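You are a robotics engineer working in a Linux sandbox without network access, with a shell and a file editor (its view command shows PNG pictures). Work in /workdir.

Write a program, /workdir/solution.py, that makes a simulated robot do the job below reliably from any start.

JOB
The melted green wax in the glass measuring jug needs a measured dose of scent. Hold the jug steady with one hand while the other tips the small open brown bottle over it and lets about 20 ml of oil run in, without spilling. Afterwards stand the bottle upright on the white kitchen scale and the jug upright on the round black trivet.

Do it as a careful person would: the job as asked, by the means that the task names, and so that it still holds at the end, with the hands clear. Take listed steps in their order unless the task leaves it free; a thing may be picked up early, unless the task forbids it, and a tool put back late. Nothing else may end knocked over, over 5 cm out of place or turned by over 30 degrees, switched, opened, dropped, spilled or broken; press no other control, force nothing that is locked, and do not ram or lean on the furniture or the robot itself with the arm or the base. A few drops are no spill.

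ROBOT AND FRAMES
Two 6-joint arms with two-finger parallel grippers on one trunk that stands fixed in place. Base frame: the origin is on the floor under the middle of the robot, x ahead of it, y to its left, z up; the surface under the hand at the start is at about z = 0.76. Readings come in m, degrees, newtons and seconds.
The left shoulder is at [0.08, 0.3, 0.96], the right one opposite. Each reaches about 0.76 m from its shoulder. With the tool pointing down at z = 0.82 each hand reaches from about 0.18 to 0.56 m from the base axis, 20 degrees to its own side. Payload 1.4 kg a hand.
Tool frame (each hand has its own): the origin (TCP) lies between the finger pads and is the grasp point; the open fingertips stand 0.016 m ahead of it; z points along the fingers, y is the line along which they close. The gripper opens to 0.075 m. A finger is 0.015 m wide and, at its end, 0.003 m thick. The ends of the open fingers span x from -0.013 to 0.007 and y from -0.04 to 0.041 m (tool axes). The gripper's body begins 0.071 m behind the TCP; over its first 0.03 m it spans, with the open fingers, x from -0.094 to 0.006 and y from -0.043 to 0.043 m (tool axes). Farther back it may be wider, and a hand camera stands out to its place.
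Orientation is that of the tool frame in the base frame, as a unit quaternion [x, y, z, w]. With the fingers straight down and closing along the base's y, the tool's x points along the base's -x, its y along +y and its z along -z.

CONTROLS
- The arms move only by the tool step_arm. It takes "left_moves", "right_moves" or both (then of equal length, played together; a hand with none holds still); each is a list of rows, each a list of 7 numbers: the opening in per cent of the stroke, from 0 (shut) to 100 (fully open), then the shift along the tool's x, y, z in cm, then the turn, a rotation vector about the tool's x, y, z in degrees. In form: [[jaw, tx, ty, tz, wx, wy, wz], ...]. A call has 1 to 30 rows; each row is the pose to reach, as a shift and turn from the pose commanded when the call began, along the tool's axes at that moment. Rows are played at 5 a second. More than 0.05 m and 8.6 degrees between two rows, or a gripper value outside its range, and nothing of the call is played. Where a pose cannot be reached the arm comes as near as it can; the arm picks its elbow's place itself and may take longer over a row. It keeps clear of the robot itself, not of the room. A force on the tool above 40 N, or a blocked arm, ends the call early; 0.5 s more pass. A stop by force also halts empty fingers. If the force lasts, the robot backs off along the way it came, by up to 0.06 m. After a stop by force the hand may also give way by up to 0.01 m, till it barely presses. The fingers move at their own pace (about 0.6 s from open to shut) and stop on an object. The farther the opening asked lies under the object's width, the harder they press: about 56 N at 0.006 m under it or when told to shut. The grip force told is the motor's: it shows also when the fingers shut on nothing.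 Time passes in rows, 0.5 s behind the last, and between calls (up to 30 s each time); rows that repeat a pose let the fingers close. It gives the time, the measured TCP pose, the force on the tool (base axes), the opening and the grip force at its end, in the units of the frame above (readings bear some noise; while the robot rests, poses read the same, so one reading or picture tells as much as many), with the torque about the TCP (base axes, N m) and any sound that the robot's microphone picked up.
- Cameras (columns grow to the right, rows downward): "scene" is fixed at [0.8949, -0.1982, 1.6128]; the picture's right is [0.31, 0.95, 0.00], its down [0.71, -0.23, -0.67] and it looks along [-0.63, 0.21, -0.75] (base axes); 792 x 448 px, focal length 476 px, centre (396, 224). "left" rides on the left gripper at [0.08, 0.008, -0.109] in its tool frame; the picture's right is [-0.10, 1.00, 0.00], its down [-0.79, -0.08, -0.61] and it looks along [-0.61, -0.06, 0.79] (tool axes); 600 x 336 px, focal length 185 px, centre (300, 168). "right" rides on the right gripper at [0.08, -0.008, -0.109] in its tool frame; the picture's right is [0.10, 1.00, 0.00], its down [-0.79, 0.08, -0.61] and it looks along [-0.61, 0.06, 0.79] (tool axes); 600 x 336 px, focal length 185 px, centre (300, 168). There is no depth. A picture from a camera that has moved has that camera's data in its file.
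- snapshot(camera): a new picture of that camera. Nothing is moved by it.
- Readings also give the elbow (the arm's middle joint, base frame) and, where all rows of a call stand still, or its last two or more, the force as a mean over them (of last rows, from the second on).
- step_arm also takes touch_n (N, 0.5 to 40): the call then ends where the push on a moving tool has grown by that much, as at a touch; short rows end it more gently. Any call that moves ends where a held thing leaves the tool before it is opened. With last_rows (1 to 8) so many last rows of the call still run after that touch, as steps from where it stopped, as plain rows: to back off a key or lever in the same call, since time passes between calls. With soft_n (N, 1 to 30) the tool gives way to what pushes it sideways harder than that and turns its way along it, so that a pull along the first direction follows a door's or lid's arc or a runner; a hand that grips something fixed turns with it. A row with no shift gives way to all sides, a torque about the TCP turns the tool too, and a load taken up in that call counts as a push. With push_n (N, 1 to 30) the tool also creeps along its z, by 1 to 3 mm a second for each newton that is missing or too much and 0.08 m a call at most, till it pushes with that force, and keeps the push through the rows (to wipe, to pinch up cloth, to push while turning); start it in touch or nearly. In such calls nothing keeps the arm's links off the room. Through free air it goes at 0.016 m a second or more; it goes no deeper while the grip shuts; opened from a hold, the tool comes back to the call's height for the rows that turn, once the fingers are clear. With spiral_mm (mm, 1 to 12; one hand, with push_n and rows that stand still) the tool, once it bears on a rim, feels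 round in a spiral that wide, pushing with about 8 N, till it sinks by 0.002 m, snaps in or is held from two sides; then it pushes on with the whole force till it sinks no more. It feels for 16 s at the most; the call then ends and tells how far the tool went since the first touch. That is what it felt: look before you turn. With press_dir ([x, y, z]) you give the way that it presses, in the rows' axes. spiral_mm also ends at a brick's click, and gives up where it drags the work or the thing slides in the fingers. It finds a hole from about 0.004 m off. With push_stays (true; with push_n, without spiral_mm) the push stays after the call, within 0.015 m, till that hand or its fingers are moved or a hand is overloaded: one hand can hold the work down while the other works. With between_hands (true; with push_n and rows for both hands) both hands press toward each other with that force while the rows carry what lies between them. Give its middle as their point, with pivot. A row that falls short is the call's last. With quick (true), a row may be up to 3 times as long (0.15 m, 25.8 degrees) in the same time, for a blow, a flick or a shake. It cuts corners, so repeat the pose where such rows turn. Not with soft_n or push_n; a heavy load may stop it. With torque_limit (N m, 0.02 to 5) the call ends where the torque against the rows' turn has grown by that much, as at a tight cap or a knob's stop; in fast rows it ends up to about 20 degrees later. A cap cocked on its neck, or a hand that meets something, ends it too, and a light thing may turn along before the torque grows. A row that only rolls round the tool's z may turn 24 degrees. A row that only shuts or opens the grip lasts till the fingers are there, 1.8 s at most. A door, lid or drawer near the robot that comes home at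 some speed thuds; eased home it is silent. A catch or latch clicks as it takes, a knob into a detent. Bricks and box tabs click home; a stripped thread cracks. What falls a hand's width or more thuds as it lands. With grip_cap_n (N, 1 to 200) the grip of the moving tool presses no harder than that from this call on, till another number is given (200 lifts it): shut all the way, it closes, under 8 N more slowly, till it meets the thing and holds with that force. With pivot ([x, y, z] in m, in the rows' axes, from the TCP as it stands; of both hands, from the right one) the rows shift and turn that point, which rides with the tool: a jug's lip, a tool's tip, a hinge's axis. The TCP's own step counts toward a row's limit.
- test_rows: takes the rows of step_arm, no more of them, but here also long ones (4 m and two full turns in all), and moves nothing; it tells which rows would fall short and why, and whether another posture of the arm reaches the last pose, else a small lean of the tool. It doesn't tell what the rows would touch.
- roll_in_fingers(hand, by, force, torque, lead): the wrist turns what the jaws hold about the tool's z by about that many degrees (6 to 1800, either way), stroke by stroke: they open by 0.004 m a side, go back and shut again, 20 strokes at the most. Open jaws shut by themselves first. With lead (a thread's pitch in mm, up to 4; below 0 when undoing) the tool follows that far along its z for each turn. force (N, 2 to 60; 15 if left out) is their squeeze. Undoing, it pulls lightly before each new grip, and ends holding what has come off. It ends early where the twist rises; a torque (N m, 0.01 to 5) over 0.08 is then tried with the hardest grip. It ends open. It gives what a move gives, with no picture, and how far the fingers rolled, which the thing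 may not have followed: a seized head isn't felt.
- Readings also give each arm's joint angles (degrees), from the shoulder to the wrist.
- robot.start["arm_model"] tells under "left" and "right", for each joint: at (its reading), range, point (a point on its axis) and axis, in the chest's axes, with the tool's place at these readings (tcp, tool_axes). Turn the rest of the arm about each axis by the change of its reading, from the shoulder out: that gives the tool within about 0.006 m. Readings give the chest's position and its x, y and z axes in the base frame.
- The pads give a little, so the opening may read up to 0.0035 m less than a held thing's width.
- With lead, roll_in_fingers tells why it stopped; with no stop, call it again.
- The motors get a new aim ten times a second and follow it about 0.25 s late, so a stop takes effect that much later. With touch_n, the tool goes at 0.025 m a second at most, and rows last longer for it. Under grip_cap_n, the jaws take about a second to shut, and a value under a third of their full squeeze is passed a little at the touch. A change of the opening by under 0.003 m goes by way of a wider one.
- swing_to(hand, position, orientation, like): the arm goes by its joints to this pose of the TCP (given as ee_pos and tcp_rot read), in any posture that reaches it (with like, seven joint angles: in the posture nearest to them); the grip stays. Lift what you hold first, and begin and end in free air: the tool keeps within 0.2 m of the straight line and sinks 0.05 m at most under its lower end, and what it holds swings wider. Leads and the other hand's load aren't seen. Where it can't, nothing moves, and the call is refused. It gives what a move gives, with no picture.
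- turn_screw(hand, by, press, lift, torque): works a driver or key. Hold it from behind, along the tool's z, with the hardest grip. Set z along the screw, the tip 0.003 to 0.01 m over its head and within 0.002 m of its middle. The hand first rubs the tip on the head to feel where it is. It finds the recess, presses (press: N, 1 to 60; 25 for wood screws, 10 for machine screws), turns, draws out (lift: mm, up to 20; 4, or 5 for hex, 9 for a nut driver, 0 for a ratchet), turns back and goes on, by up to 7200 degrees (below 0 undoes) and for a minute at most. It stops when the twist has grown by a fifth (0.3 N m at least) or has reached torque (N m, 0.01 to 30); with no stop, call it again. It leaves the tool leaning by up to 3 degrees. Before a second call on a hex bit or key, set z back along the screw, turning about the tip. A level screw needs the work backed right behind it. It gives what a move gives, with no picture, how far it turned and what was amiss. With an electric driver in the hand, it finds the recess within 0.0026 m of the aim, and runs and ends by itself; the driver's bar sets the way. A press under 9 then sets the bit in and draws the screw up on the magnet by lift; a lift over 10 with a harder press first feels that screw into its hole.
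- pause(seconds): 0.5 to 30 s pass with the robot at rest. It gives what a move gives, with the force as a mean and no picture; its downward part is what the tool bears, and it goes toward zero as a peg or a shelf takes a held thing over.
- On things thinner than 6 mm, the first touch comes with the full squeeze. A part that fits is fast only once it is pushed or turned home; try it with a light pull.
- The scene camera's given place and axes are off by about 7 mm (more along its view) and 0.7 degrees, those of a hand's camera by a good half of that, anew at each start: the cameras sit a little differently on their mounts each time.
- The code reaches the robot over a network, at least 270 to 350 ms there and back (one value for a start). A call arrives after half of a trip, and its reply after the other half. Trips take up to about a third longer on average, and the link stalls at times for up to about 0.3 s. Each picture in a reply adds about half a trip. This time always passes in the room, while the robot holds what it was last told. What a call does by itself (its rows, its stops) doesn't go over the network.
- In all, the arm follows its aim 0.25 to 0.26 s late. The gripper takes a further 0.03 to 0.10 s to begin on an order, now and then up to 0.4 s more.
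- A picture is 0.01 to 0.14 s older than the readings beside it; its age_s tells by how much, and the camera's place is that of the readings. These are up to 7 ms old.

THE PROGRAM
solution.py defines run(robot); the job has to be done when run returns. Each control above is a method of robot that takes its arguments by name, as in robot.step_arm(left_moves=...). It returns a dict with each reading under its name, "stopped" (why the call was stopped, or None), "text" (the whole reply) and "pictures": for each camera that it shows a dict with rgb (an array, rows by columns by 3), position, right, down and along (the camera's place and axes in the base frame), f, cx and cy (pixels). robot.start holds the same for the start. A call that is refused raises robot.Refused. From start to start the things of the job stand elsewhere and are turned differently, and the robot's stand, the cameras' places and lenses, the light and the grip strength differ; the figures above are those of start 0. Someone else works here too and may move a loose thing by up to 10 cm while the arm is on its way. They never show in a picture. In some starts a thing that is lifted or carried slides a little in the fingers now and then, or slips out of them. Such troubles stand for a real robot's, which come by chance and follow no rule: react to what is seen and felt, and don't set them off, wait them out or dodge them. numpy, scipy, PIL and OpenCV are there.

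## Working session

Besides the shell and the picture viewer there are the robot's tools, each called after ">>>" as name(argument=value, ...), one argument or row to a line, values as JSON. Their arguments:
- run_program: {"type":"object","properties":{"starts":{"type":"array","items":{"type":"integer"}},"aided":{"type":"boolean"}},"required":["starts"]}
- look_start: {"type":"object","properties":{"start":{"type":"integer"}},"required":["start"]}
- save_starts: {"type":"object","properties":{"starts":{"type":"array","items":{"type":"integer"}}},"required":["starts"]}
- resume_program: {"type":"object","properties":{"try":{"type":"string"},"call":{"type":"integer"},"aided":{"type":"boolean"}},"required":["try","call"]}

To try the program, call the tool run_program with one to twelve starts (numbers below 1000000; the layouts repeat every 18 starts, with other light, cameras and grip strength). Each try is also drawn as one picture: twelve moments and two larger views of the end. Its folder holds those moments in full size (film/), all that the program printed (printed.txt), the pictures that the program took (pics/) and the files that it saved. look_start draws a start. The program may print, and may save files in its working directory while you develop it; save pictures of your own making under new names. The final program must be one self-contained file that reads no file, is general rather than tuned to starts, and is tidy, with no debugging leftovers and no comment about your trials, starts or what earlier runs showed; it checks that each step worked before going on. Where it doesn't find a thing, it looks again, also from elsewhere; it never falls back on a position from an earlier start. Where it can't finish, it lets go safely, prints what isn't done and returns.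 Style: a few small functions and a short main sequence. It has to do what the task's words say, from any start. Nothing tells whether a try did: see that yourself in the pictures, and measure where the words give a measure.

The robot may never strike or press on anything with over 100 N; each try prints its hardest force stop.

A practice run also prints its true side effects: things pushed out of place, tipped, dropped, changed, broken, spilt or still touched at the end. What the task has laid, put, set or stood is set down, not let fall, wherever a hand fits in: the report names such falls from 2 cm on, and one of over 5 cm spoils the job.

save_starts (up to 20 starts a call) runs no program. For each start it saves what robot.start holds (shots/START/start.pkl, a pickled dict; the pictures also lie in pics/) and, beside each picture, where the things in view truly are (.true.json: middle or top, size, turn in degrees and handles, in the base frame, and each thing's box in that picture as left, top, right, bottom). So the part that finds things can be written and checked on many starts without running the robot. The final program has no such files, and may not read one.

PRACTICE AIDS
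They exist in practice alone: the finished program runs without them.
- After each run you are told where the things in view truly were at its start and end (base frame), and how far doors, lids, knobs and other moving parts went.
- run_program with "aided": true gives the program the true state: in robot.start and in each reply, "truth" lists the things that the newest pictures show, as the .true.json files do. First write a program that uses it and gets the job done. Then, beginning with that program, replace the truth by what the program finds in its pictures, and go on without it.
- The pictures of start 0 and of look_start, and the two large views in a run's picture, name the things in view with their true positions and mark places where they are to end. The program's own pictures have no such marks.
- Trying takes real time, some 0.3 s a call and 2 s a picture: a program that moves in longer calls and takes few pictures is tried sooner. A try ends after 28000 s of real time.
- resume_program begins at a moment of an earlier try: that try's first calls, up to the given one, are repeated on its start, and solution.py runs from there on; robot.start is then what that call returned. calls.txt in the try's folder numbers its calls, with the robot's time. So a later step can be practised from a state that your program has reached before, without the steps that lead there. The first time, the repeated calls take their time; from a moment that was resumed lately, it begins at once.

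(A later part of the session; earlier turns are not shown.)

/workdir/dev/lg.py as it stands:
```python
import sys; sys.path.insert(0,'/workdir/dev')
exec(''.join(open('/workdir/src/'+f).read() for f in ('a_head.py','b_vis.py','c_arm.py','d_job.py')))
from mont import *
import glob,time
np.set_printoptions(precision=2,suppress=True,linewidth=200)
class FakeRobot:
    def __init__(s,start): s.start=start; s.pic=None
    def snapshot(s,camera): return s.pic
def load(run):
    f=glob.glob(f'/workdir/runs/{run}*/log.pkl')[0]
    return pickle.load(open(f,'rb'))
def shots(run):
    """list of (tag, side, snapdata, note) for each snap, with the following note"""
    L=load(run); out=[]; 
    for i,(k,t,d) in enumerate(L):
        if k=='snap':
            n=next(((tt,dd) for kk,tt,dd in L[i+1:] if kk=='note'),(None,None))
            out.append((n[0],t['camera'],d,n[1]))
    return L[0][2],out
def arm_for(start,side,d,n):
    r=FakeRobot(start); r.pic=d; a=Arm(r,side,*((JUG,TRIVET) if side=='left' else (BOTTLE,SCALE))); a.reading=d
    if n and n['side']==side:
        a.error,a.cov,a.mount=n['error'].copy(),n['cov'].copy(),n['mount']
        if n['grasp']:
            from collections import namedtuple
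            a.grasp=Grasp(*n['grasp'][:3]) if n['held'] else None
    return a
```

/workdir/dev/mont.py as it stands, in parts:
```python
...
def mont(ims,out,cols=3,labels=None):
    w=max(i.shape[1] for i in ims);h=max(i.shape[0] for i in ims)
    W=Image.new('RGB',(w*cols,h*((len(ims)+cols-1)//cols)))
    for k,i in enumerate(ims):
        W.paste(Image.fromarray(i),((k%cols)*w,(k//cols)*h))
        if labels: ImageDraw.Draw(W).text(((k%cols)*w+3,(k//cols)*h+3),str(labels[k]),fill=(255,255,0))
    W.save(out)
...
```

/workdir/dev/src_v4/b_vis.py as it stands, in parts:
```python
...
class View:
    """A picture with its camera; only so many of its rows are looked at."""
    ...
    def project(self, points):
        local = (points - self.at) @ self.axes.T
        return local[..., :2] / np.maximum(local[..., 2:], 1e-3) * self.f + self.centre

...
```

>>> run_program(
  starts=[0,1,2,3,4,5],
  aided=true,
)

```text
start 0: the program ran to its end; ended at 358 s after 268 calls; force stops 0; side effects: scale was pushed out of place; picture: runs/029_start0/film.png
truly, at the start (base frame, m): glass measuring jug middle [0.379, 0.232, 0.809], turned -166.0 degrees; fragrance oil bottle middle [0.463, 0.037, 0.816], turned 53.0 degrees; kitchen scale pan top [0.448, -0.25, 0.778], turned -90.0 degrees; trivet top [0.325, -0.012, 0.778], turned 97.0 degrees; kitchen scale tare button middle [0.344, -0.305, 0.779], slid to -0.0 (shut 0.0, open 0.002); kitchen scale middle [0.43, -0.25, 0.769], turned -90.0 degrees; lid middle [0.38, -0.4, 0.768], turned -90.0 degrees; spoon rest middle [0.625, -0.42, 0.774], turned -6.0 degrees; candle lighter middle [0.295, -0.62, 0.774], turned -90.0 degrees; craft stick middle [0.62, 0.485, 0.761], turned -92.0 degrees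; craft stick middle [0.632, 0.474, 0.761], turned -91.0 degrees; trivet middle [0.325, -0.012, 0.769], turned 97.0 degrees; lighter button middle [0.295, -0.593, 0.79], slid to -0.0 (shut 0.0, open 0.004); craft stick middle [0.662, 0.469, 0.761], turned -88.0 degrees; craft stick middle [0.647, 0.491, 0.761], turned -90.0 degrees; sponge middle [0.375, -0.63, 0.776]
truly, at the end (base frame, m): glass measuring jug middle [0.334, 0.001, 0.827], turned -114.0 degrees; fragrance oil bottle middle [0.47, -0.333, 0.834], turned 21.0 degrees; kitchen scale pan top [0.444, -0.327, 0.778], turned -90.0 degrees; trivet top [0.325, -0.012, 0.778], turned 97.0 degrees; kitchen scale tare button middle [0.34, -0.382, 0.779], slid to -0.0 (shut 0.0, open 0.002); kitchen scale middle [0.426, -0.327, 0.769], turned -90.0 degrees; lid middle [0.38, -0.425, 0.768], turned -88.0 degrees; trivet middle [0.325, -0.012, 0.769], turned 97.0 degrees; candle lighter middle [0.295, -0.62, 0.774], turned -90.0 degrees; lighter button middle [0.295, -0.593, 0.79], slid to -0.0 (shut 0.0, open 0.004); sponge middle [0.375, -0.63, 0.776]; spoon rest middle [0.626, -0.426, 0.774], turned 2.0 degrees; candle wick middle [0.618, -0.016, 0.828]; wicked paper cup middle [0.646, -0.008, 0.804], turned -50.0 degrees; silicone spatula middle [0.64, -0.575, 0.764], turned -90.0 degrees; candle wick middle [0.698, 0.056, 0.836]
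truly, parts that move: kitchen scale tare button slides from 0 (shut) to 2 (open) mm: -0 at the start, -0 to -0 on the way, -0 at the end; lighter button slides from 0 (shut) to 4 (open) mm: -0 at the start, -0 to -0 on the way, -0 at the end
LOOSEN bottle row 0 of 8 gone 2 of 44 mm z 36
  then width 20.4 None true [ 0.448 -0.158  0.762  0.     5.   ]
Trouble: the bottle slipped in the fingers
LOOSEN jug row 0 of 13 gone 1 of 74 mm z 32
  then width 0.1 None true [ 0.342  0.11   0.76  79.     0.   ]
Trouble: the jug slipped in the fingers

start 1: the program ran to its end; ended at 389 s after 264 calls; force stops 0; side effects: jug tipped; spilled 167 ml or g; something was spilt; picture: runs/029_start1/film.png
truly, at the start (base frame, m): glass measuring jug middle [0.413, 0.156, 0.809], turned -84.0 degrees; fragrance oil bottle middle [0.462, -0.169, 0.816], turned 118.0 degrees; kitchen scale pan top [0.548, -0.3, 0.778], turned -90.0 degrees; trivet top [0.445, -0.03, 0.778], turned -90.0 degrees; kitchen scale tare button middle [0.444, -0.355, 0.779], slid to -0.0 (shut 0.0, open 0.002); kitchen scale middle [0.53, -0.3, 0.769], turned -90.0 degrees; lid middle [0.48, -0.45, 0.768], turned -90.0 degrees; trivet middle [0.445, -0.03, 0.769], turned -90.0 degrees; candle lighter middle [0.395, -0.67, 0.774], turned -90.0 degrees; lighter button middle [0.395, -0.643, 0.79], slid to -0.0 (shut 0.0, open 0.004); spoon middle [0.47, 0.62, 0.769], turned 5.0 degrees; craft stick middle [0.72, 0.435, 0.761], turned -92.0 degrees; craft stick middle [0.732, 0.424, 0.761], turned -91.0 degrees; craft stick middle [0.747, 0.441, 0.761], turned -90.0 degrees; candle wick middle [0.718, -0.066, 0.828]; spoon rest middle [0.725, -0.47, 0.774], turned -6.0 degrees
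truly, at the end (base frame, m): glass measuring jug middle [0.405, 0.114, 0.796], turned 173.0 degrees; fragrance oil bottle middle [0.545, -0.312, 0.834], turned 103.0 degrees; kitchen scale pan top [0.548, -0.308, 0.778], turned -85.0 degrees; trivet top [0.445, -0.03, 0.778], turned -90.0 degrees; kitchen scale tare button middle [0.45, -0.372, 0.779], slid to -0.0 (shut 0.0, open 0.002); kitchen scale middle [0.53, -0.31, 0.769], turned -85.0 degrees; lid middle [0.48, -0.45, 0.768], turned -90.0 degrees; trivet middle [0.445, -0.03, 0.769], turned -90.0 degrees; spoon rest middle [0.725, -0.47, 0.774], turned -6.0 degrees; candle lighter middle [0.395, -0.67, 0.774], turned -90.0 degrees; candle wick middle [0.718, -0.066, 0.828]; lighter button middle [0.395, -0.643, 0.79], slid to -0.0 (shut 0.0, open 0.004); wicked paper cup middle [0.746, -0.058, 0.804], turned -50.0 degrees; sponge middle [0.475, -0.68, 0.776]; wicked paper cup middle [0.817, -0.149, 0.804], turned -65.0 degrees; wicked paper cup middle [0.787, 0.034, 0.804], turned -10.0 degrees
truly, parts that move: kitchen scale tare button slides from 0 (shut) to 2 (open) mm: -0 at the start, -0 to -0 on the way, -0 at the end; lighter button slides from 0 (shut) to 4 (open) mm: -0 at the start, -0 to -0 on the way, -0 at the end
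LOOSEN bottle row 2 of 9 gone 12 of 48 mm z 35
  then width 18.9 None true [ 0.478 -0.206  0.762  0.    11.   ]
Trouble: the bottle slipped in the fingers
Trouble: the bottle slipped in the fingers
LOOSEN jug row 4 of 14 gone 22 of 78 mm z 35
  then width 0.0 None true [ 0.423  0.088  0.76  87.     0.   ]
Trouble: the jug slipped in the fingers
Trouble: the jug slipped in the fingers
Trouble: the fingers missed the jug
Trouble: cannot see the jug
Not done: dose the wax; stand the bottle on the scale; stand the jug on the trivet

start 2: the program ran to its end; ended at 500 s after 478 calls; force stops 0; side effects: scent is still touched; picture: runs/029_start2/film.png
truly, at the start (base frame, m): glass measuring jug middle [0.431, 0.219, 0.809], turned -54.0 degrees; fragrance oil bottle middle [0.538, -0.176, 0.816], turned -159.0 degrees; kitchen scale pan top [0.498, -0.3, 0.778], turned -90.0 degrees; trivet top [0.454, -0.027, 0.778], turned -132.0 degrees; kitchen scale tare button middle [0.394, -0.355, 0.779], slid to -0.0 (shut 0.0, open 0.002); kitchen scale middle [0.48, -0.3, 0.769], turned -90.0 degrees; lid middle [0.43, -0.45, 0.768], turned -90.0 degrees; trivet middle [0.454, -0.027, 0.769], turned -132.0 degrees; craft stick middle [0.67, 0.435, 0.761], turned -92.0 degrees; craft stick middle [0.682, 0.424, 0.761], turned -91.0 degrees; candle lighter middle [0.345, -0.67, 0.774], turned -90.0 degrees; spoon middle [0.42, 0.62, 0.769], turned 5.0 degrees; craft stick middle [0.697, 0.441, 0.761], turned -90.0 degrees; craft stick middle [0.712, 0.419, 0.761], turned -88.0 degrees; lighter button middle [0.345, -0.643, 0.79], slid to -0.0 (shut 0.0, open 0.004); spoon rest middle [0.675, -0.47, 0.774], turned -6.0 degrees
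truly, at the end (base frame, m): glass measuring jug middle [0.431, 0.219, 0.809], turned -54.0 degrees; fragrance oil bottle middle [0.49, -0.306, 0.836], turned -170.0 degrees; kitchen scale pan top [0.498, -0.3, 0.778], turned -90.0 degrees; trivet top [0.454, -0.027, 0.778], turned -132.0 degrees; kitchen scale middle [0.48, -0.3, 0.769], turned -90.0 degrees; lid middle [0.43, -0.45, 0.768], turned -90.0 degrees; spoon rest middle [0.675, -0.47, 0.774], turned -6.0 degrees; trivet middle [0.454, -0.027, 0.769], turned -132.0 degrees; candle wick middle [0.668, -0.066, 0.828]; wicked paper cup middle [0.767, -0.149, 0.804], turned -65.0 degrees; wicked paper cup middle [0.696, -0.058, 0.804], turned -50.0 degrees; craft stick middle [0.67, 0.435, 0.761], turned -92.0 degrees; craft stick middle [0.682, 0.424, 0.761], turned -91.0 degrees; candle wick middle [0.797, -0.146, 0.842]; candle lighter middle [0.345, -0.67, 0.774], turned -90.0 degrees; spoon middle [0.42, 0.62, 0.769], turned 5.0 degrees
truly, parts that move: kitchen scale tare button slides from 0 (shut) to 2 (open) mm: -0 at the start, -0 to -0 on the way, -0 at the end; lighter button slides from 0 (shut) to 4 (open) mm: -0 at the start, -0 to -0 on the way, -0 at the end
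rm was blocked; the commanded pose is now the measured one
Trouble: the right arm was stopped: stopped in row 4 (right hand): the arm was blocked; the commanded pose is now the measured one
Trouble: the right arm was stopped: stopped in row 4 (right hand): the arm was blocked; the commanded pose is now the measured one
Trouble: the right arm was stopped: stopped in row 4 (right hand): the arm was blocked; the commanded pose is now the measured one
Trouble: the right arm was stopped: stopped in row 1 (right hand): the arm was blocked; the commanded pose is now the measured one
Trouble: the right arm was stopped: stopped in row 4 (right hand): the arm was blocked; the commanded pose is now the measured one
Trouble: the right arm was stopped: stopped in row 4 (right hand): the arm was blocked; the commanded pose is now the measured one
Trouble: the right arm was stopped: stopped in row 4 (right hand): the arm was blocked; the commanded pose is now the measured one
Trouble: the right arm was stopped: stopped in row 4 (right hand): the arm was blocked; the commanded pose is now the measured one
Trouble: the right arm was stopped: stopped in row 4 (right hand): the arm was blocked; the commanded pose is now the measured one
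Trouble: the right arm was stopped: stopped in row 4 (right hand): the arm was blocked; the commanded pose is now the measured one
Trouble: the right arm was stopped: stopped in row 4 (right hand): the arm was blocked; the commanded pose is now the measured one
Trouble: the right arm was stopped: stopped in row 4 (right hand): the arm was blocked; the commanded pose is now the measured one
Trouble: the right arm was stopped: stopped in row 4 (right hand): the arm was blocked; the commanded pose is now the measured one
Trouble: the right arm was stopped: stopped in row 4 (right hand): the arm was blocked; the commanded pose is now the measured one
Trouble: the right arm was stopped: stopped in row 4 (right hand): the arm was blocked; the commanded pose is now the measured one
Trouble: the right arm was stopped: stopped in row 4 (right hand): the arm was blocked; the commanded pose is now the measured one
Trouble: the right arm was stopped: stopped in row 4 (right hand): the arm was blocked; the commanded pose is now the measured one
Trouble: the right arm was stopped: stopped in row 4 (right hand): the arm was blocked; the commanded pose is now the measured one
Not done: dose the wax; stand the bottle on the scale; stand the jug on the trivet

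start 3: the program ran to its end; ended at 386 s after 262 calls; force stops 0; side effects: jug tipped; spilled 167 ml or g; something was spilt; picture: runs/029_start3/film.png
truly, at the start (base frame, m): glass measuring jug middle [0.521, 0.201, 0.809], turned 112.0 degrees; fragrance oil bottle middle [0.5, -0.168, 0.816], turned -151.0 degrees; kitchen scale pan top [0.548, -0.3, 0.778], turned -90.0 degrees; trivet top [0.459, -0.015, 0.778], turned -99.0 degrees; kitchen scale tare button middle [0.444, -0.355, 0.779], slid to -0.0 (shut 0.0, open 0.002); kitchen scale middle [0.53, -0.3, 0.769], turned -90.0 degrees; lid middle [0.48, -0.45, 0.768], turned -90.0 degrees; trivet middle [0.459, -0.015, 0.769], turned -99.0 degrees; candle lighter middle [0.395, -0.67, 0.774], turned -90.0 degrees; lighter button middle [0.395, -0.643, 0.79], slid to -0.0 (shut 0.0, open 0.004); spoon middle [0.47, 0.62, 0.769], turned 5.0 degrees; craft stick middle [0.72, 0.435, 0.761], turned -92.0 degrees; craft stick middle [0.732, 0.424, 0.761], turned -91.0 degrees; craft stick middle [0.747, 0.441, 0.761], turned -90.0 degrees; spoon rest middle [0.725, -0.47, 0.774], turned -6.0 degrees; candle wick middle [0.718, -0.066, 0.828]
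truly, at the end (base frame, m): glass measuring jug middle [0.429, 0.13, 0.796], turned 171.0 degrees; fragrance oil bottle middle [0.538, -0.301, 0.834], turned -176.0 degrees; kitchen scale pan top [0.548, -0.3, 0.778], turned -90.0 degrees; trivet top [0.459, -0.015, 0.778], turned -99.0 degrees; kitchen scale tare button middle [0.444, -0.355, 0.779], slid to -0.0 (shut 0.0, open 0.002); kitchen scale middle [0.53, -0.3, 0.769], turned -90.0 degrees; lid middle [0.48, -0.45, 0.768], turned -90.0 degrees; trivet middle [0.459, -0.015, 0.769], turned -99.0 degrees; candle wick middle [0.718, -0.066, 0.828]; spoon rest middle [0.725, -0.47, 0.774], turned -6.0 degrees; candle lighter middle [0.395, -0.67, 0.774], turned -90.0 degrees; lighter button middle [0.395, -0.643, 0.79], slid to -0.0 (shut 0.0, open 0.004); wicked paper cup middle [0.746, -0.058, 0.804], turned -50.0 degrees; wicked paper cup middle [0.817, -0.149, 0.804], turned -65.0 degrees; sponge middle [0.475, -0.68, 0.776]; wicked paper cup middle [0.787, 0.034, 0.804], turned -10.0 degrees
truly, parts that move: kitchen scale tare button slides from 0 (shut) to 2 (open) mm: -0 at the start, -0 to -0 on the way, -0 at the end; lighter button slides from 0 (shut) to 4 (open) mm: -0 at the start, -0 to -0 on the way, -0 at the end
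LOOSEN bottle row 7 of 9 gone 44 of 45 mm z 38
  then width 39.1 None true [ 0.51  -0.227  0.778  0.     4.   ]
Trouble: the bottle slipped in the fingers
Trouble: the jug slipped in the fingers
LOOSEN jug row 10 of 13 gone 70 of 75 mm z 29
  then width 0.0 None true [ 0.45   0.09   0.759 71.    36.   ]
Trouble: the jug slipped in the fingers
Trouble: the fingers missed the jug
Trouble: cannot see the jug
Not done: dose the wax; stand the bottle on the scale; stand the jug on the trivet

start 4: the program ran to its end; ended at 386 s after 293 calls; force stops 0; side effects: none; picture: runs/029_start4/film.png
truly, at the start (base frame, m): glass measuring jug middle [0.469, 0.221, 0.809], turned -104.0 degrees; fragrance oil bottle middle [0.539, -0.09, 0.816], turned -85.0 degrees; kitchen scale pan top [0.498, -0.3, 0.778], turned -90.0 degrees; trivet top [0.395, -0.03, 0.778], turned -90.0 degrees; kitchen scale tare button middle [0.394, -0.355, 0.779], slid to -0.0 (shut 0.0, open 0.002); kitchen scale middle [0.48, -0.3, 0.769], turned -90.0 degrees; lid middle [0.43, -0.45, 0.768], turned -90.0 degrees; trivet middle [0.395, -0.03, 0.769], turned -90.0 degrees; craft stick middle [0.67, 0.435, 0.761], turned -92.0 degrees; craft stick middle [0.682, 0.424, 0.761], turned -91.0 degrees; spoon middle [0.42, 0.62, 0.769], turned 5.0 degrees; candle lighter middle [0.345, -0.67, 0.774], turned -90.0 degrees; craft stick middle [0.697, 0.441, 0.761], turned -90.0 degrees; spoon rest middle [0.675, -0.47, 0.774], turned -6.0 degrees; candle wick middle [0.668, -0.066, 0.828]; lighter button middle [0.345, -0.643, 0.79], slid to -0.0 (shut 0.0, open 0.004)
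truly, at the end (base frame, m): glass measuring jug middle [0.402, -0.013, 0.827], turned -108.0 degrees; fragrance oil bottle middle [0.493, -0.318, 0.834], turned -86.0 degrees; kitchen scale pan top [0.494, -0.315, 0.778], turned -90.0 degrees; trivet top [0.395, -0.03, 0.778], turned -90.0 degrees; kitchen scale tare button middle [0.391, -0.371, 0.779], slid to -0.0 (shut 0.0, open 0.002); kitchen scale middle [0.476, -0.315, 0.769], turned -90.0 degrees; trivet middle [0.395, -0.03, 0.769], turned -90.0 degrees; lid middle [0.43, -0.45, 0.768], turned -90.0 degrees; candle lighter middle [0.345, -0.67, 0.774], turned -90.0 degrees; candle wick middle [0.668, -0.066, 0.828]; lighter button middle [0.345, -0.643, 0.79], slid to -0.0 (shut 0.0, open 0.004); spoon rest middle [0.675, -0.47, 0.774], turned -6.0 degrees; wicked paper cup middle [0.696, -0.058, 0.804], turned -50.0 degrees; sponge middle [0.425, -0.68, 0.776]; candle wick middle [0.748, 0.006, 0.836]; wicked paper cup middle [0.737, 0.034, 0.804], turned -10.0 degrees
truly, parts that move: kitchen scale tare button slides from 0 (shut) to 2 (open) mm: -0 at the start, -0 to -0 on the way, -0 at the end; lighter button slides from 0 (shut) to 4 (open) mm: -0 at the start, -0 to -0 on the way, -0 at the end
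LOOSEN bottle row 0 of 9 gone 1 of 45 mm z 35
  then width 19.9 None true [ 0.513 -0.198  0.76   0.     4.   ]
Trouble: the bottle slipped in the fingers
Trouble: the bottle slipped in the fingers
LOOSEN jug row 1 of 12 gone 5 of 70 mm z 29
  then width 0.0 None true [ 0.418  0.095  0.76  85.     0.   ]
Trouble: the jug slipped in the fingers

start 5: the program ran to its end; ended at 111 s after 80 calls; force stops 0; side effects: scent tipped; spilled 38 ml or g; scent was dropped, not set down; something was spilt; picture: runs/029_start5/film.png
truly, at the start (base frame, m): glass measuring jug middle [0.451, 0.332, 0.809], turned -87.0 degrees; fragrance oil bottle middle [0.472, 0.03, 0.816], turned -163.0 degrees; kitchen scale pan top [0.448, -0.25, 0.778], turned -90.0 degrees; trivet top [0.335, -0.059, 0.778], turned 87.0 degrees; kitchen scale tare button middle [0.344, -0.305, 0.779], slid to -0.0 (shut 0.0, open 0.002); kitchen scale middle [0.43, -0.25, 0.769], turned -90.0 degrees; lid middle [0.38, -0.4, 0.768], turned -90.0 degrees; trivet middle [0.335, -0.059, 0.769], turned 87.0 degrees; spoon rest middle [0.625, -0.42, 0.774], turned -6.0 degrees; candle lighter middle [0.295, -0.62, 0.774], turned -90.0 degrees; craft stick middle [0.632, 0.474, 0.761], turned -91.0 degrees; craft stick middle [0.662, 0.469, 0.761], turned -88.0 degrees; craft stick middle [0.647, 0.491, 0.761], turned -90.0 degrees; sponge middle [0.375, -0.63, 0.776]; candle wick middle [0.618, -0.016, 0.828]; wicked paper cup middle [0.687, 0.084, 0.804], turned -10.0 degrees
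truly, at the end (base frame, m): glass measuring jug middle [0.451, 0.332, 0.809], turned -87.0 degrees; fragrance oil bottle middle [0.487, -0.066, 0.781], turned 115.0 degrees; kitchen scale pan top [0.448, -0.25, 0.778], turned -90.0 degrees; trivet top [0.335, -0.059, 0.778], turned 87.0 degrees; trivet middle [0.335, -0.059, 0.769], turned 87.0 degrees; kitchen scale middle [0.43, -0.25, 0.769], turned -90.0 degrees; kitchen scale tare button middle [0.344, -0.305, 0.779], slid to -0.0 (shut 0.0, open 0.002); craft stick middle [0.62, 0.485, 0.761], turned -92.0 degrees; craft stick middle [0.632, 0.474, 0.761], turned -91.0 degrees; candle wick middle [0.618, -0.016, 0.828]; craft stick middle [0.662, 0.469, 0.761], turned -88.0 degrees; craft stick middle [0.647, 0.491, 0.761], turned -90.0 degrees; lid middle [0.38, -0.4, 0.768], turned -90.0 degrees; wicked paper cup middle [0.687, 0.084, 0.804], turned -10.0 degrees; craft stick middle [0.687, 0.497, 0.761], turned -81.0 degrees; wicked paper cup middle [0.646, -0.008, 0.804], turned -50.0 degrees
truly, parts that move: kitchen scale tare button slides from 0 (shut) to 2 (open) mm: -0 at the start, -0 to -0 on the way, -0 at the end
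LOOSEN bottle row 3 of 7 gone 22 of 35 mm z 33
  then width 0.0 None true [ 4.87e-01 -6.60e-02  7.24e-01  0.00e+00  9.00e+01]
Trouble: the bottle slipped in the fingers
Trouble: cannot see the bottle
Not done: dose the wax; stand the bottle on the scale; stand the jug on the trivet
```

```bash
cd /workdir && cp dev/solution_v4.py solution.py
for s in 0 2; do echo "=== $s"; head -5 runs/029_start$s/printed.txt | cut -c1-150; cut -c1-170 runs/029_start$s/notes.txt | awk 'NR>5' | head -34; done
```

```text
=== 0
LOOSEN bottle row 0 of 8 gone 2 of 44 mm z 36
  then width 20.4 None true [ 0.448 -0.158  0.762  0.     5.   ]
Trouble: the bottle slipped in the fingers
LOOSEN jug row 0 of 13 gone 1 of 74 mm z 32
  then width 0.1 None true [ 0.342  0.11   0.76  79.     0.   ]
 22.8 #5 r take         w40.5 F56 tcp [-5.  0. 54.] | bottle z-0 off [-2.  2.  0.] t0
 22.8 #6 r WATCH        w40.5 offset [ 8. -6.] moved 0 | scale z0 off [-1. -3.  0.] t0
 26.1 #7 r grip/hold_o  w40.5 tilt 1.2 pitch 55 grip 54 | bottle z1 off [-4.  2.  0.] t1
 30.0 #9 r grip/hold_o  w40.5 tilt 1.0 pitch 55 grip 54 | bottle z13 off [-3.  2.  1.] t1
 34.2 #11 r grip/hold_o  w40.5 tilt 0.8 pitch 55 grip 54 | bottle z12 off [-1.  1. -0.] t1
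 38.5 #13 r grip/hold_o  w40.5 tilt 0.1 pitch 55 grip 54 | bottle z15 off [-0.  2.  0.] t0
 42.8 #15 r grip/hold_o  w40.5 tilt 0.2 pitch 55 grip 54 | bottle z14 off [-0.  1. -0.] t0
 47.1 #17 r grip/hold_o  w40.5 tilt 0.4 pitch 55 grip 54 | bottle z14 off [-0.  1. -0.] t0
 51.3 #19 r grip/hold_o  w40.5 tilt 0.6 pitch 55 grip 54 | bottle z15 off [ 1.  0. -1.] t1
 55.2 #21 r grip/hold_o  w40.5 tilt 0.2 pitch 55 grip 54 | bottle z31 off [-0.  1. -0.] t0
 59.3 #23 r grip/hold_o  w40.5 tilt 0.5 pitch 55 grip 54 | bottle z36 off [ 1.  0. -0.] t1
 79.0 #27 r release      w20.4 Fz 0.9 | bottle z18 off [ 5. -2.  5.] t4
 92.2 #28 r survey       w74.7  | bottle z18 off [-11.   0.  19.] t0 | trivet z0 off [-2. -3.  0.] t0 | scale z0 off [ 4. -2.  0.] t0
 98.5 #29 r take_bottle  w74.7  | bottle z18 off [-18.  -6.  19.] t0
101.2 #30 r take_bottle  w74.7  | bottle z18 off [-22.  -7.  19.] t0
103.7 #31 r take_bottle  w74.7  | bottle z18 off [ 1. -0. 19.] t0
107.1 #32 r take_bottle  w74.7  | bottle z18 off [-9. -1. 19.] t0
109.6 #32 r take         w40.1 F56 tcp [ 6.  0. 56.] | bottle z18 off [-8. -3. 19.] t0
112.9 #34 r grip/hold_o  w40.1 tilt 1.8 pitch 55 grip 56 | bottle z24 off [-10.  -3.  17.] t2
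116.6 #36 r grip/hold_o  w40.1 tilt 0.4 pitch 55 grip 56 | bottle z32 off [-8. -4. 18.] t1
121.1 #38 r grip/hold_o  w40.1 tilt 1.0 pitch 55 grip 56 | bottle z36 off [-7. -2. 17.] t1
125.4 #40 r grip/hold_o  w40.1 tilt 0.3 pitch 55 grip 56 | bottle z36 off [-7. -2. 17.] t1
129.7 #42 r grip/hold_o  w40.1 tilt 0.4 pitch 55 grip 56 | bottle z35 off [-6. -1. 17.] t1
133.8 #44 r grip/hold_o  w40.1 tilt 0.1 pitch 55 grip 56 | bottle z34 off [-6. -1. 16.] t1
138.7 #47 l survey       w75.1  | jug z0 off [-2. -3.  0.] t0 az-14 | trivet z0 off [ 9. -3.  0.] t0
143.2 #48 l find_jug     w75.1  | jug z0 off [-3.  0.  0.] t0 az-16
148.2 #49 l find_jug     w75.1  | jug z0 off [-3.  1.  0.] t0 az-16
148.2 #49 l HANDLE       w75.1  | jug z0 off [-3.  1.  0.] t0 az+3
152.6 #50 l take_handle  w75.1  | jug z0 off [ 1. -4.  0.] t0 az+3
155.1 #51 l take_handle  w75.1  | jug z0 off [ 1. -6.  0.] t0 az+3
157.8 #52 l take_handle  w75.1  | jug z0 off [-0. -5.  0.] t0 az+3
160.7 #52 l take         w12.3 F56 tcp [70.  0. 81.] | jug z0 off [-0. -5.  0.] t0 az+3
173.9 #53 l release      w12.3 Fz 4.1 | jug z1 off [ 3.  1. -1.] t3 az+2
183.7 #54 l take_handle  w74.9  | jug z0 off [-6.  3.  0.] t0 az+3
=== 2
LOOSEN bottle row 4 of 8 gone 29 of 41 mm z 31
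  then width 42.0 None true [ 0.515 -0.23   0.78   0.    16.   ]
Trouble: the right arm was stopped: stopped in row 3 (right hand): the arm was blocked; the commanded pose is now the measured one
Trouble: the right arm was stopped: stopped in row 4 (right hand): the arm was blocked; the commanded pose is now the measured one
Trouble: the right arm was stopped: stopped in row 4 (right hand): the arm was blocked; the commanded pose is now the measured one
 22.3 #5 r take         w40.9 F54 tcp [-5.  0. 54.] | bottle z-0 off [1. 2. 0.] t0
 22.3 #6 r WATCH        w40.9 offset [-26. -17.] moved 0 | scale z0 off [-12.  -8.   0.] t0
 26.3 #7 r grip/hold_o  w40.9 tilt 2.5 pitch 55 grip 54 | bottle z13 off [-2.  3.  1.] t3
 30.2 #9 r grip/hold_o  w40.9 tilt 0.2 pitch 55 grip 54 | bottle z37 off [1. 3. 0.] t0
 34.3 #11 r grip/hold_o  w40.9 tilt 0.5 pitch 55 grip 54 | bottle z31 off [1. 0. 1.] t1
 41.1 #15 r grip/hold_o  w42.0 tilt 3.2 pitch 55 grip 54 | bottle z47 off [ 4. -3. 28.] t16
 45.5 #17 r grip/hold_o  w41.9 tilt 3.4 pitch 55 grip 54 | bottle z47 off [ 3. -3. 27.] t17
 49.9 #19 r grip/hold_o  w41.9 tilt 2.9 pitch 55 grip 54 | bottle z46 off [ 2. -4. 27.] t17
 54.1 #21 r grip/hold_o  w41.9 tilt 2.7 pitch 55 grip 54 | bottle z46 off [ 1. -5. 27.] t16
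 58.4 #23 r grip/hold_o  w41.9 tilt 2.5 pitch 55 grip 54 | bottle z46 off [ 1. -5. 26.] t16
 62.2 #25 r grip/hold_o  w41.9 tilt 2.7 pitch 55 grip 54 | bottle z45 off [ 0. -5. 26.] t16
 66.0 #27 r grip/hold_o  w41.9 tilt 2.3 pitch 55 grip 54 | bottle z44 off [-1. -5. 25.] t16
 69.7 #29 r grip/hold_o  w41.9 tilt 2.2 pitch 55 grip 54 | bottle z44 off [-1. -5. 24.] t16
 76.0 #32 r grip/hold_o  w41.9 tilt 3.1 pitch 55 grip 54 | bottle z47 off [ 3. -3. 27.] t16
 79.7 #34 r grip/hold_o  w41.9 tilt 2.9 pitch 55 grip 54 | bottle z46 off [ 2. -2. 27.] t16
 83.5 #36 r grip/hold_o  w41.9 tilt 2.8 pitch 55 grip 54 | bottle z46 off [ 2. -2. 26.] t16
 87.5 #38 r grip/hold_o  w41.9 tilt 2.9 pitch 55 grip 54 | bottle z45 off [ 2. -3. 26.] t15
 94.1 #41 r grip/hold_o  w41.9 tilt 3.2 pitch 55 grip 54 | bottle z47 off [ 2. -2. 27.] t15
 98.0 #43 r grip/hold_o  w41.9 tilt 3.0 pitch 55 grip 54 | bottle z46 off [ 2. -3. 27.] t15
101.8 #45 r grip/hold_o  w41.8 tilt 2.8 pitch 55 grip 54 | bottle z46 off [ 1. -3. 26.] t15
105.6 #47 r grip/hold_o  w41.8 tilt 2.7 pitch 55 grip 54 | bottle z45 off [ 1. -2. 26.] t15
109.3 #49 r grip/hold_o  w41.8 tilt 2.8 pitch 55 grip 54 | bottle z45 off [ 1. -3. 25.] t15
115.8 #52 r grip/hold_o  w41.8 tilt 3.2 pitch 55 grip 54 | bottle z47 off [ 2. -2. 27.] t15
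119.7 #54 r grip/hold_o  w41.8 tilt 2.9 pitch 55 grip 54 | bottle z46 off [ 2. -3. 27.] t15
123.6 #56 r grip/hold_o  w41.8 tilt 2.9 pitch 55 grip 54 | bottle z46 off [ 2. -3. 26.] t15
127.6 #58 r grip/hold_o  w41.8 tilt 2.7 pitch 55 grip 54 | bottle z45 off [ 2. -3. 26.] t15
131.4 #60 r grip/hold_o  w41.8 tilt 2.4 pitch 55 grip 54 | bottle z44 off [ 0. -3. 25.] t15
137.9 #63 r grip/hold_o  w41.8 tilt 3.2 pitch 55 grip 54 | bottle z47 off [ 2. -3. 27.] t15
141.7 #65 r grip/hold_o  w41.8 tilt 2.9 pitch 55 grip 54 | bottle z46 off [ 2. -3. 27.] t15
145.6 #67 r grip/hold_o  w41.8 tilt 2.8 pitch 55 grip 54 | bottle z46 off [ 2. -3. 26.] t15
149.3 #69 r grip/hold_o  w41.8 tilt 2.9 pitch 55 grip 54 | bottle z46 off [ 2. -2. 26.] t15
153.2 #71 r grip/hold_o  w41.8 tilt 2.4 pitch 55 grip 54 | bottle z44 off [ 0. -3. 25.] t15
159.9 #74 r grip/hold_o  w41.8 tilt 3.0 pitch 55 grip 54 | bottle z47 off [ 2. -2. 27.] t15
163.8 #76 r grip/hold_o  w41.8 tilt 2.9 pitch 55 grip 54 | bottle z46 off [ 3. -3. 27.] t15
```

```bash
cd /workdir && for s in 1 3; do echo "=== $s"; cut -c1-150 runs/029_start$s/notes.txt | grep -E " l |!!" | grep -v survey | head -62; done
```

```text
=== 1
   !! the bottle slipped in the fingers in hold_over_stand/check_grip
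156.1 #42 l find_jug     w75.2  | jug z0 off [0. 1. 0.] t0 az-98
160.8 #43 l find_jug     w75.2  | jug z0 off [-1.  0.  0.] t0 az-98
160.8 #43 l HANDLE       w75.2  | jug z0 off [-1.  0.  0.] t0 az+2
169.1 #44 l take_handle  w75.2  | jug z0 off [ 2. -1.  0.] t0 az+2
171.4 #45 l take_handle  w75.2  | jug z0 off [ 1. -2.  0.] t0 az+1
173.8 #46 l take_handle  w75.2  | jug z0 off [ 1. -3.  0.] t0 az+1
176.5 #46 l take         w11.8 F57 tcp [71.  0. 85.] | jug z0 off [ 2. -2.  0.] t0 az+1
176.5 #47 l WATCH        w11.8 offset [-6.  6.] moved 0 | trivet z0 off [5. 1. 0.] t0
179.7 #48 l grip/hold_o  w11.8 tilt 0.8 pitch 46 grip 85 | jug z1 off [ 0. -2.  0.] t1 az+1
183.7 #50 l grip/hold_o  w11.8 tilt 2.9 pitch 46 grip 85 | jug z3 off [ 0. -0.  0.] t3 az+0
187.4 #52 l grip/hold_o  w12.3 tilt 9.2 pitch 56 grip 85 | jug z10 off [2. 7. 5.] t6 az+2
192.2 #54 l grip/hold_o  w12.3 tilt 3.0 pitch 56 grip 85 | jug z7 off [2. 3. 7.] t1 az+1
196.1 #56 l grip/hold_o  w12.3 tilt 0.7 pitch 56 grip 85 | jug z9 off [2. 2. 7.] t3 az+1
199.6 #58 l grip/hold_o  w12.3 tilt 0.2 pitch 56 grip 85 | jug z12 off [2. 2. 8.] t3 az+2
203.9 #60 l grip/hold_o  w12.3 tilt 0.1 pitch 56 grip 85 | jug z18 off [ 2. -1.  8.] t3 az+1
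208.2 #62 l grip/hold_o  w12.3 tilt 0.3 pitch 56 grip 85 | jug z18 off [ 1. -1.  9.] t3 az+0
211.9 #64 l grip/hold_o  w12.3 tilt 0.3 pitch 56 grip 85 | jug z17 off [ 1. -1.  8.] t3 az+1
215.9 #66 l grip/hold_o  w12.3 tilt 0.7 pitch 56 grip 85 | jug z25 off [ 1. -1.  9.] t4 az+0
219.5 #68 l grip/hold_o  w12.3 tilt 0.5 pitch 56 grip 85 | jug z35 off [ 2. -0.  9.] t4 az+1
224.4 #73 l release      w0.0 Fz 1.1 | jug z84 off [ 28. -75.  84.] t0 az-4
243.4 #76 l find_jug     w74.3  | jug z0 off [ 1. -1.  0.] t0 az-87
248.1 #77 l find_jug     w74.3  | jug z0 off [ 0. -2.  0.] t0 az-87
248.1 #77 l HANDLE       w74.3  | jug z0 off [ 0. -2.  0.] t0 az+1
256.2 #78 l take_handle  w74.3  | jug z0 off [ 2. -3.  0.] t0 az+1
258.7 #79 l take_handle  w74.3  | jug z0 off [ 2. -3.  0.] t0 az+1
261.2 #80 l take_handle  w74.3  | jug z0 off [ 2. -4.  0.] t0 az+1
264.2 #80 l take         w11.8 F57 tcp [72.  0. 83.] | jug z0 off [ 3. -4.  0.] t0 az+1
268.1 #82 l grip/hold_o  w11.8 tilt 3.9 pitch 46 grip 83 | jug z4 off [-0. -2.  1.] t4 az+1
272.3 #84 l grip/hold_o  w11.8 tilt 3.0 pitch 46 grip 83 | jug z22 off [ 2. -1.  1.] t3 az+1
276.3 #86 l grip/hold_o  w11.8 tilt 1.1 pitch 46 grip 83 | jug z22 off [ 2. -4.  1.] t1 az+1
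280.1 #88 l grip/hold_o  w11.8 tilt 0.1 pitch 46 grip 83 | jug z30 off [ 2. -3.  2.] t0 az+1
284.7 #91 l release      w0.2 Fz -3.1 | jug z63 off [ 12. -66.  64.] t36 az+10
303.0 #94 l find_jug     w75.0  | jug z0 off [  7. -12.   1.] t36 az-66
307.7 #95 l find_jug     w75.0  | jug z0 off [ 1. 10.  1.] t36 az-66
307.7 #95 l HANDLE       w75.0  | jug z0 off [ 1. 10.  1.] t36 az+2
315.6 #96 l take_handle  w75.0  | jug z0 off [ 0. -5.  1.] t36 az+2
318.1 #97 l take_handle  w75.0  | jug z0 off [ -1. -10.   1.] t36 az+2
320.8 #98 l take_handle  w75.0  | jug z0 off [  0. -11.   1.] t36 az+2
   !! the fingers missed the jug in take_handle/take
=== 3
   !! the bottle slipped in the fingers in hold_over_stand/check_grip
115.4 #33 l find_jug     w75.3  | jug z0 off [3. 1. 0.] t0 az+68
120.0 #34 l find_jug     w75.3  | jug z0 off [ 2. -3.  0.] t0 az+68
120.0 #34 l HANDLE       w75.3  | jug z0 off [ 2. -3.  0.] t0 az+1
127.3 #35 l take_handle  w75.3  | jug z0 off [ 3. -3.  0.] t0 az+1
129.5 #36 l take_handle  w75.3  | jug z0 off [ 3. -3.  0.] t0 az+1
133.2 #37 l take_handle  w75.3  | jug z0 off [ 3. -2.  0.] t0 az+1
135.8 #37 l take         w12.1 F60 tcp [73.  0. 84.] | jug z-0 off [ 1. -3. -0.] t0 az+0
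155.8 #38 l release      w12.1 Fz 3.4 | jug z2 off [ 2. -3.  0.] t3 az+1
166.9 #39 l take_handle  w74.6  | jug z0 off [-1. -1.  0.] t0 az+1
169.3 #40 l take_handle  w74.6  | jug z0 off [-1. -1.  0.] t0 az+0
171.9 #41 l take_handle  w74.6  | jug z0 off [-2. -1.  0.] t0 az-0
174.5 #41 l take         w11.7 F60 tcp [71.  0. 82.] | jug z-0 off [-3. -1. -0.] t0 az-1
174.5 #42 l WATCH        w11.7 offset [14.  7.] moved 0 | trivet z0 off [5. 0. 0.] t0
177.8 #43 l grip/hold_o  w11.7 tilt 0.2 pitch 46 grip 82 | jug z1 off [-2. -2.  1.] t0 az-1
181.5 #45 l grip/hold_o  w11.7 tilt 2.6 pitch 46 grip 82 | jug z3 off [-4. -0.  1.] t3 az-0
185.0 #47 l grip/hold_o  w11.7 tilt 2.0 pitch 46 grip 82 | jug z8 off [-3. -1.  2.] t2 az+0
188.6 #49 l grip/hold_o  w11.7 tilt 1.2 pitch 46 grip 82 | jug z11 off [-3. -1.  1.] t1 az-0
192.7 #51 l grip/hold_o  w11.7 tilt 0.3 pitch 46 grip 82 | jug z16 off [-1. -4.  2.] t1 az-0
197.0 #53 l grip/hold_o  w11.7 tilt 0.5 pitch 46 grip 82 | jug z17 off [-3. -5.  3.] t1 az-1
201.1 #55 l grip/hold_o  w11.6 tilt 8.7 pitch 55 grip 82 | jug z11 off [-1.  1.  2.] t11 az+0
204.8 #58 l release      w0.0 Fz -0.5 | jug z53 off [  4. -52.  53.] t0 az+1
221.8 #61 l find_jug     w74.7  | jug z0 off [ 2. -3.  0.] t0 az-88
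226.6 #62 l find_jug     w74.7  | jug z0 off [ 1. -3.  0.] t0 az-88
226.6 #62 l HANDLE       w74.7  | jug z0 off [ 1. -3.  0.] t0 az+0
234.2 #63 l take_handle  w74.7  | jug z0 off [-1. -3.  0.] t0 az-0
236.5 #64 l take_handle  w74.7  | jug z0 off [-1. -3.  0.] t0 az-0
239.1 #65 l take_handle  w74.7  | jug z0 off [-2. -3.  0.] t0 az-0
241.8 #65 l take         w11.8 F60 tcp [70.  0. 84.] | jug z-0 off [-2. -3. -0.] t0 az-0
245.0 #67 l grip/hold_o  w11.8 tilt 0.1 pitch 46 grip 84 | jug z1 off [-2. -3.  1.] t0 az-0
248.7 #69 l grip/hold_o  w11.8 tilt 1.8 pitch 46 grip 84 | jug z3 off [-2. -0.  1.] t2 az+0
252.3 #71 l grip/hold_o  w11.8 tilt 2.0 pitch 46 grip 84 | jug z7 off [-2.  0.  2.] t2 az+0
255.8 #73 l grip/hold_o  w11.8 tilt 1.5 pitch 46 grip 84 | jug z9 off [-2.  0.  3.] t2 az+1
259.3 #75 l grip/hold_o  w11.8 tilt 0.5 pitch 46 grip 84 | jug z13 off [-1. -2.  2.] t1 az+0
263.5 #77 l grip/hold_o  w11.8 tilt 0.5 pitch 46 grip 84 | jug z16 off [-2. -4.  2.] t1 az+0
267.8 #79 l grip/hold_o  w11.8 tilt 0.1 pitch 46 grip 84 | jug z18 off [-1. -4.  3.] t1 az-0
271.4 #81 l grip/hold_o  w11.8 tilt 0.2 pitch 46 grip 84 | jug z16 off [-2. -5.  3.] t1 az+0
275.2 #83 l grip/hold_o  w11.8 tilt 0.3 pitch 46 grip 84 | jug z29 off [-1. -4.  3.] t1 az-0
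280.9 #88 l release      w0.0 Fz -1.1 | jug z75 off [ 19. -64.  76.] t36 az+11
303.0 #92 l find_jug     w74.8  | jug z0 off [ 9. -9.  1.] t36 az-67
308.0 #93 l find_jug     w74.8  | jug z0 off [3. 7. 1.] t36 az-67
308.0 #93 l HANDLE       w74.8  | jug z0 off [3. 7. 1.] t36 az+4
315.6 #94 l take_handle  w74.8  | jug z0 off [ 1. -3.  1.] t36 az+4
317.9 #95 l take_handle  w74.8  | jug z0 off [-0. -8.  1.] t36 az+1
320.6 #96 l take_handle  w74.8  | jug z0 off [-1. -7.  1.] t36 az+4
   !! the fingers missed the jug in take_handle/take
```

```bash
cd /workdir && cat > dev/after.py <<'E'
# python3 dev/after.py run:t0:t1 ... -> scene and hand pictures in that time
exec(open('/workdir/dev/lg.py').read())
ims=[];lab=[]
for a in sys.argv[1:]:
    run,t0,t1=a.split(':')
    for k,t,d in load(run):
        if k=='snap' and float(t0)<=d['time_s']<=float(t1):
            im=d['pictures'][t['camera']]['rgb']
            if t['camera']=='scene':
                c=View(d['pictures']['scene']).project(d['truth0']['trivet'][:3]).astype(int); im=im[max(0,c[1]-110):c[1]+58,max(0,c[0]-150):c[0]+150]
            ims.append(cv2.resize(im,(450,252),interpolation=cv2.INTER_CUBIC)); lab.append('%s %.0f %s'%(run[4:],d['time_s'],t['camera']))
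mont(ims,'/tmp/m.png',3,lab); print(lab)
E
python3 dev/after.py 029_start1:284:308 029_start3:279:308 028_start1045:130:149
```

```text
['start1 285 scene', 'start1 285 left', 'start1 290 scene', 'start1 298 left', 'start1 303 left', 'start1 308 left', 'start3 281 scene', 'start3 281 left', 'start3 281 scene', 'start3 281 left', 'start3 286 scene', 'start3 295 left', 'start3 298 left', 'start3 303 left', 'start3 308 left', 'start1045 130 scene', 'start1045 130 left', 'start1045 135 scene', 'start1045 144 left', 'start1045 148 left']
```

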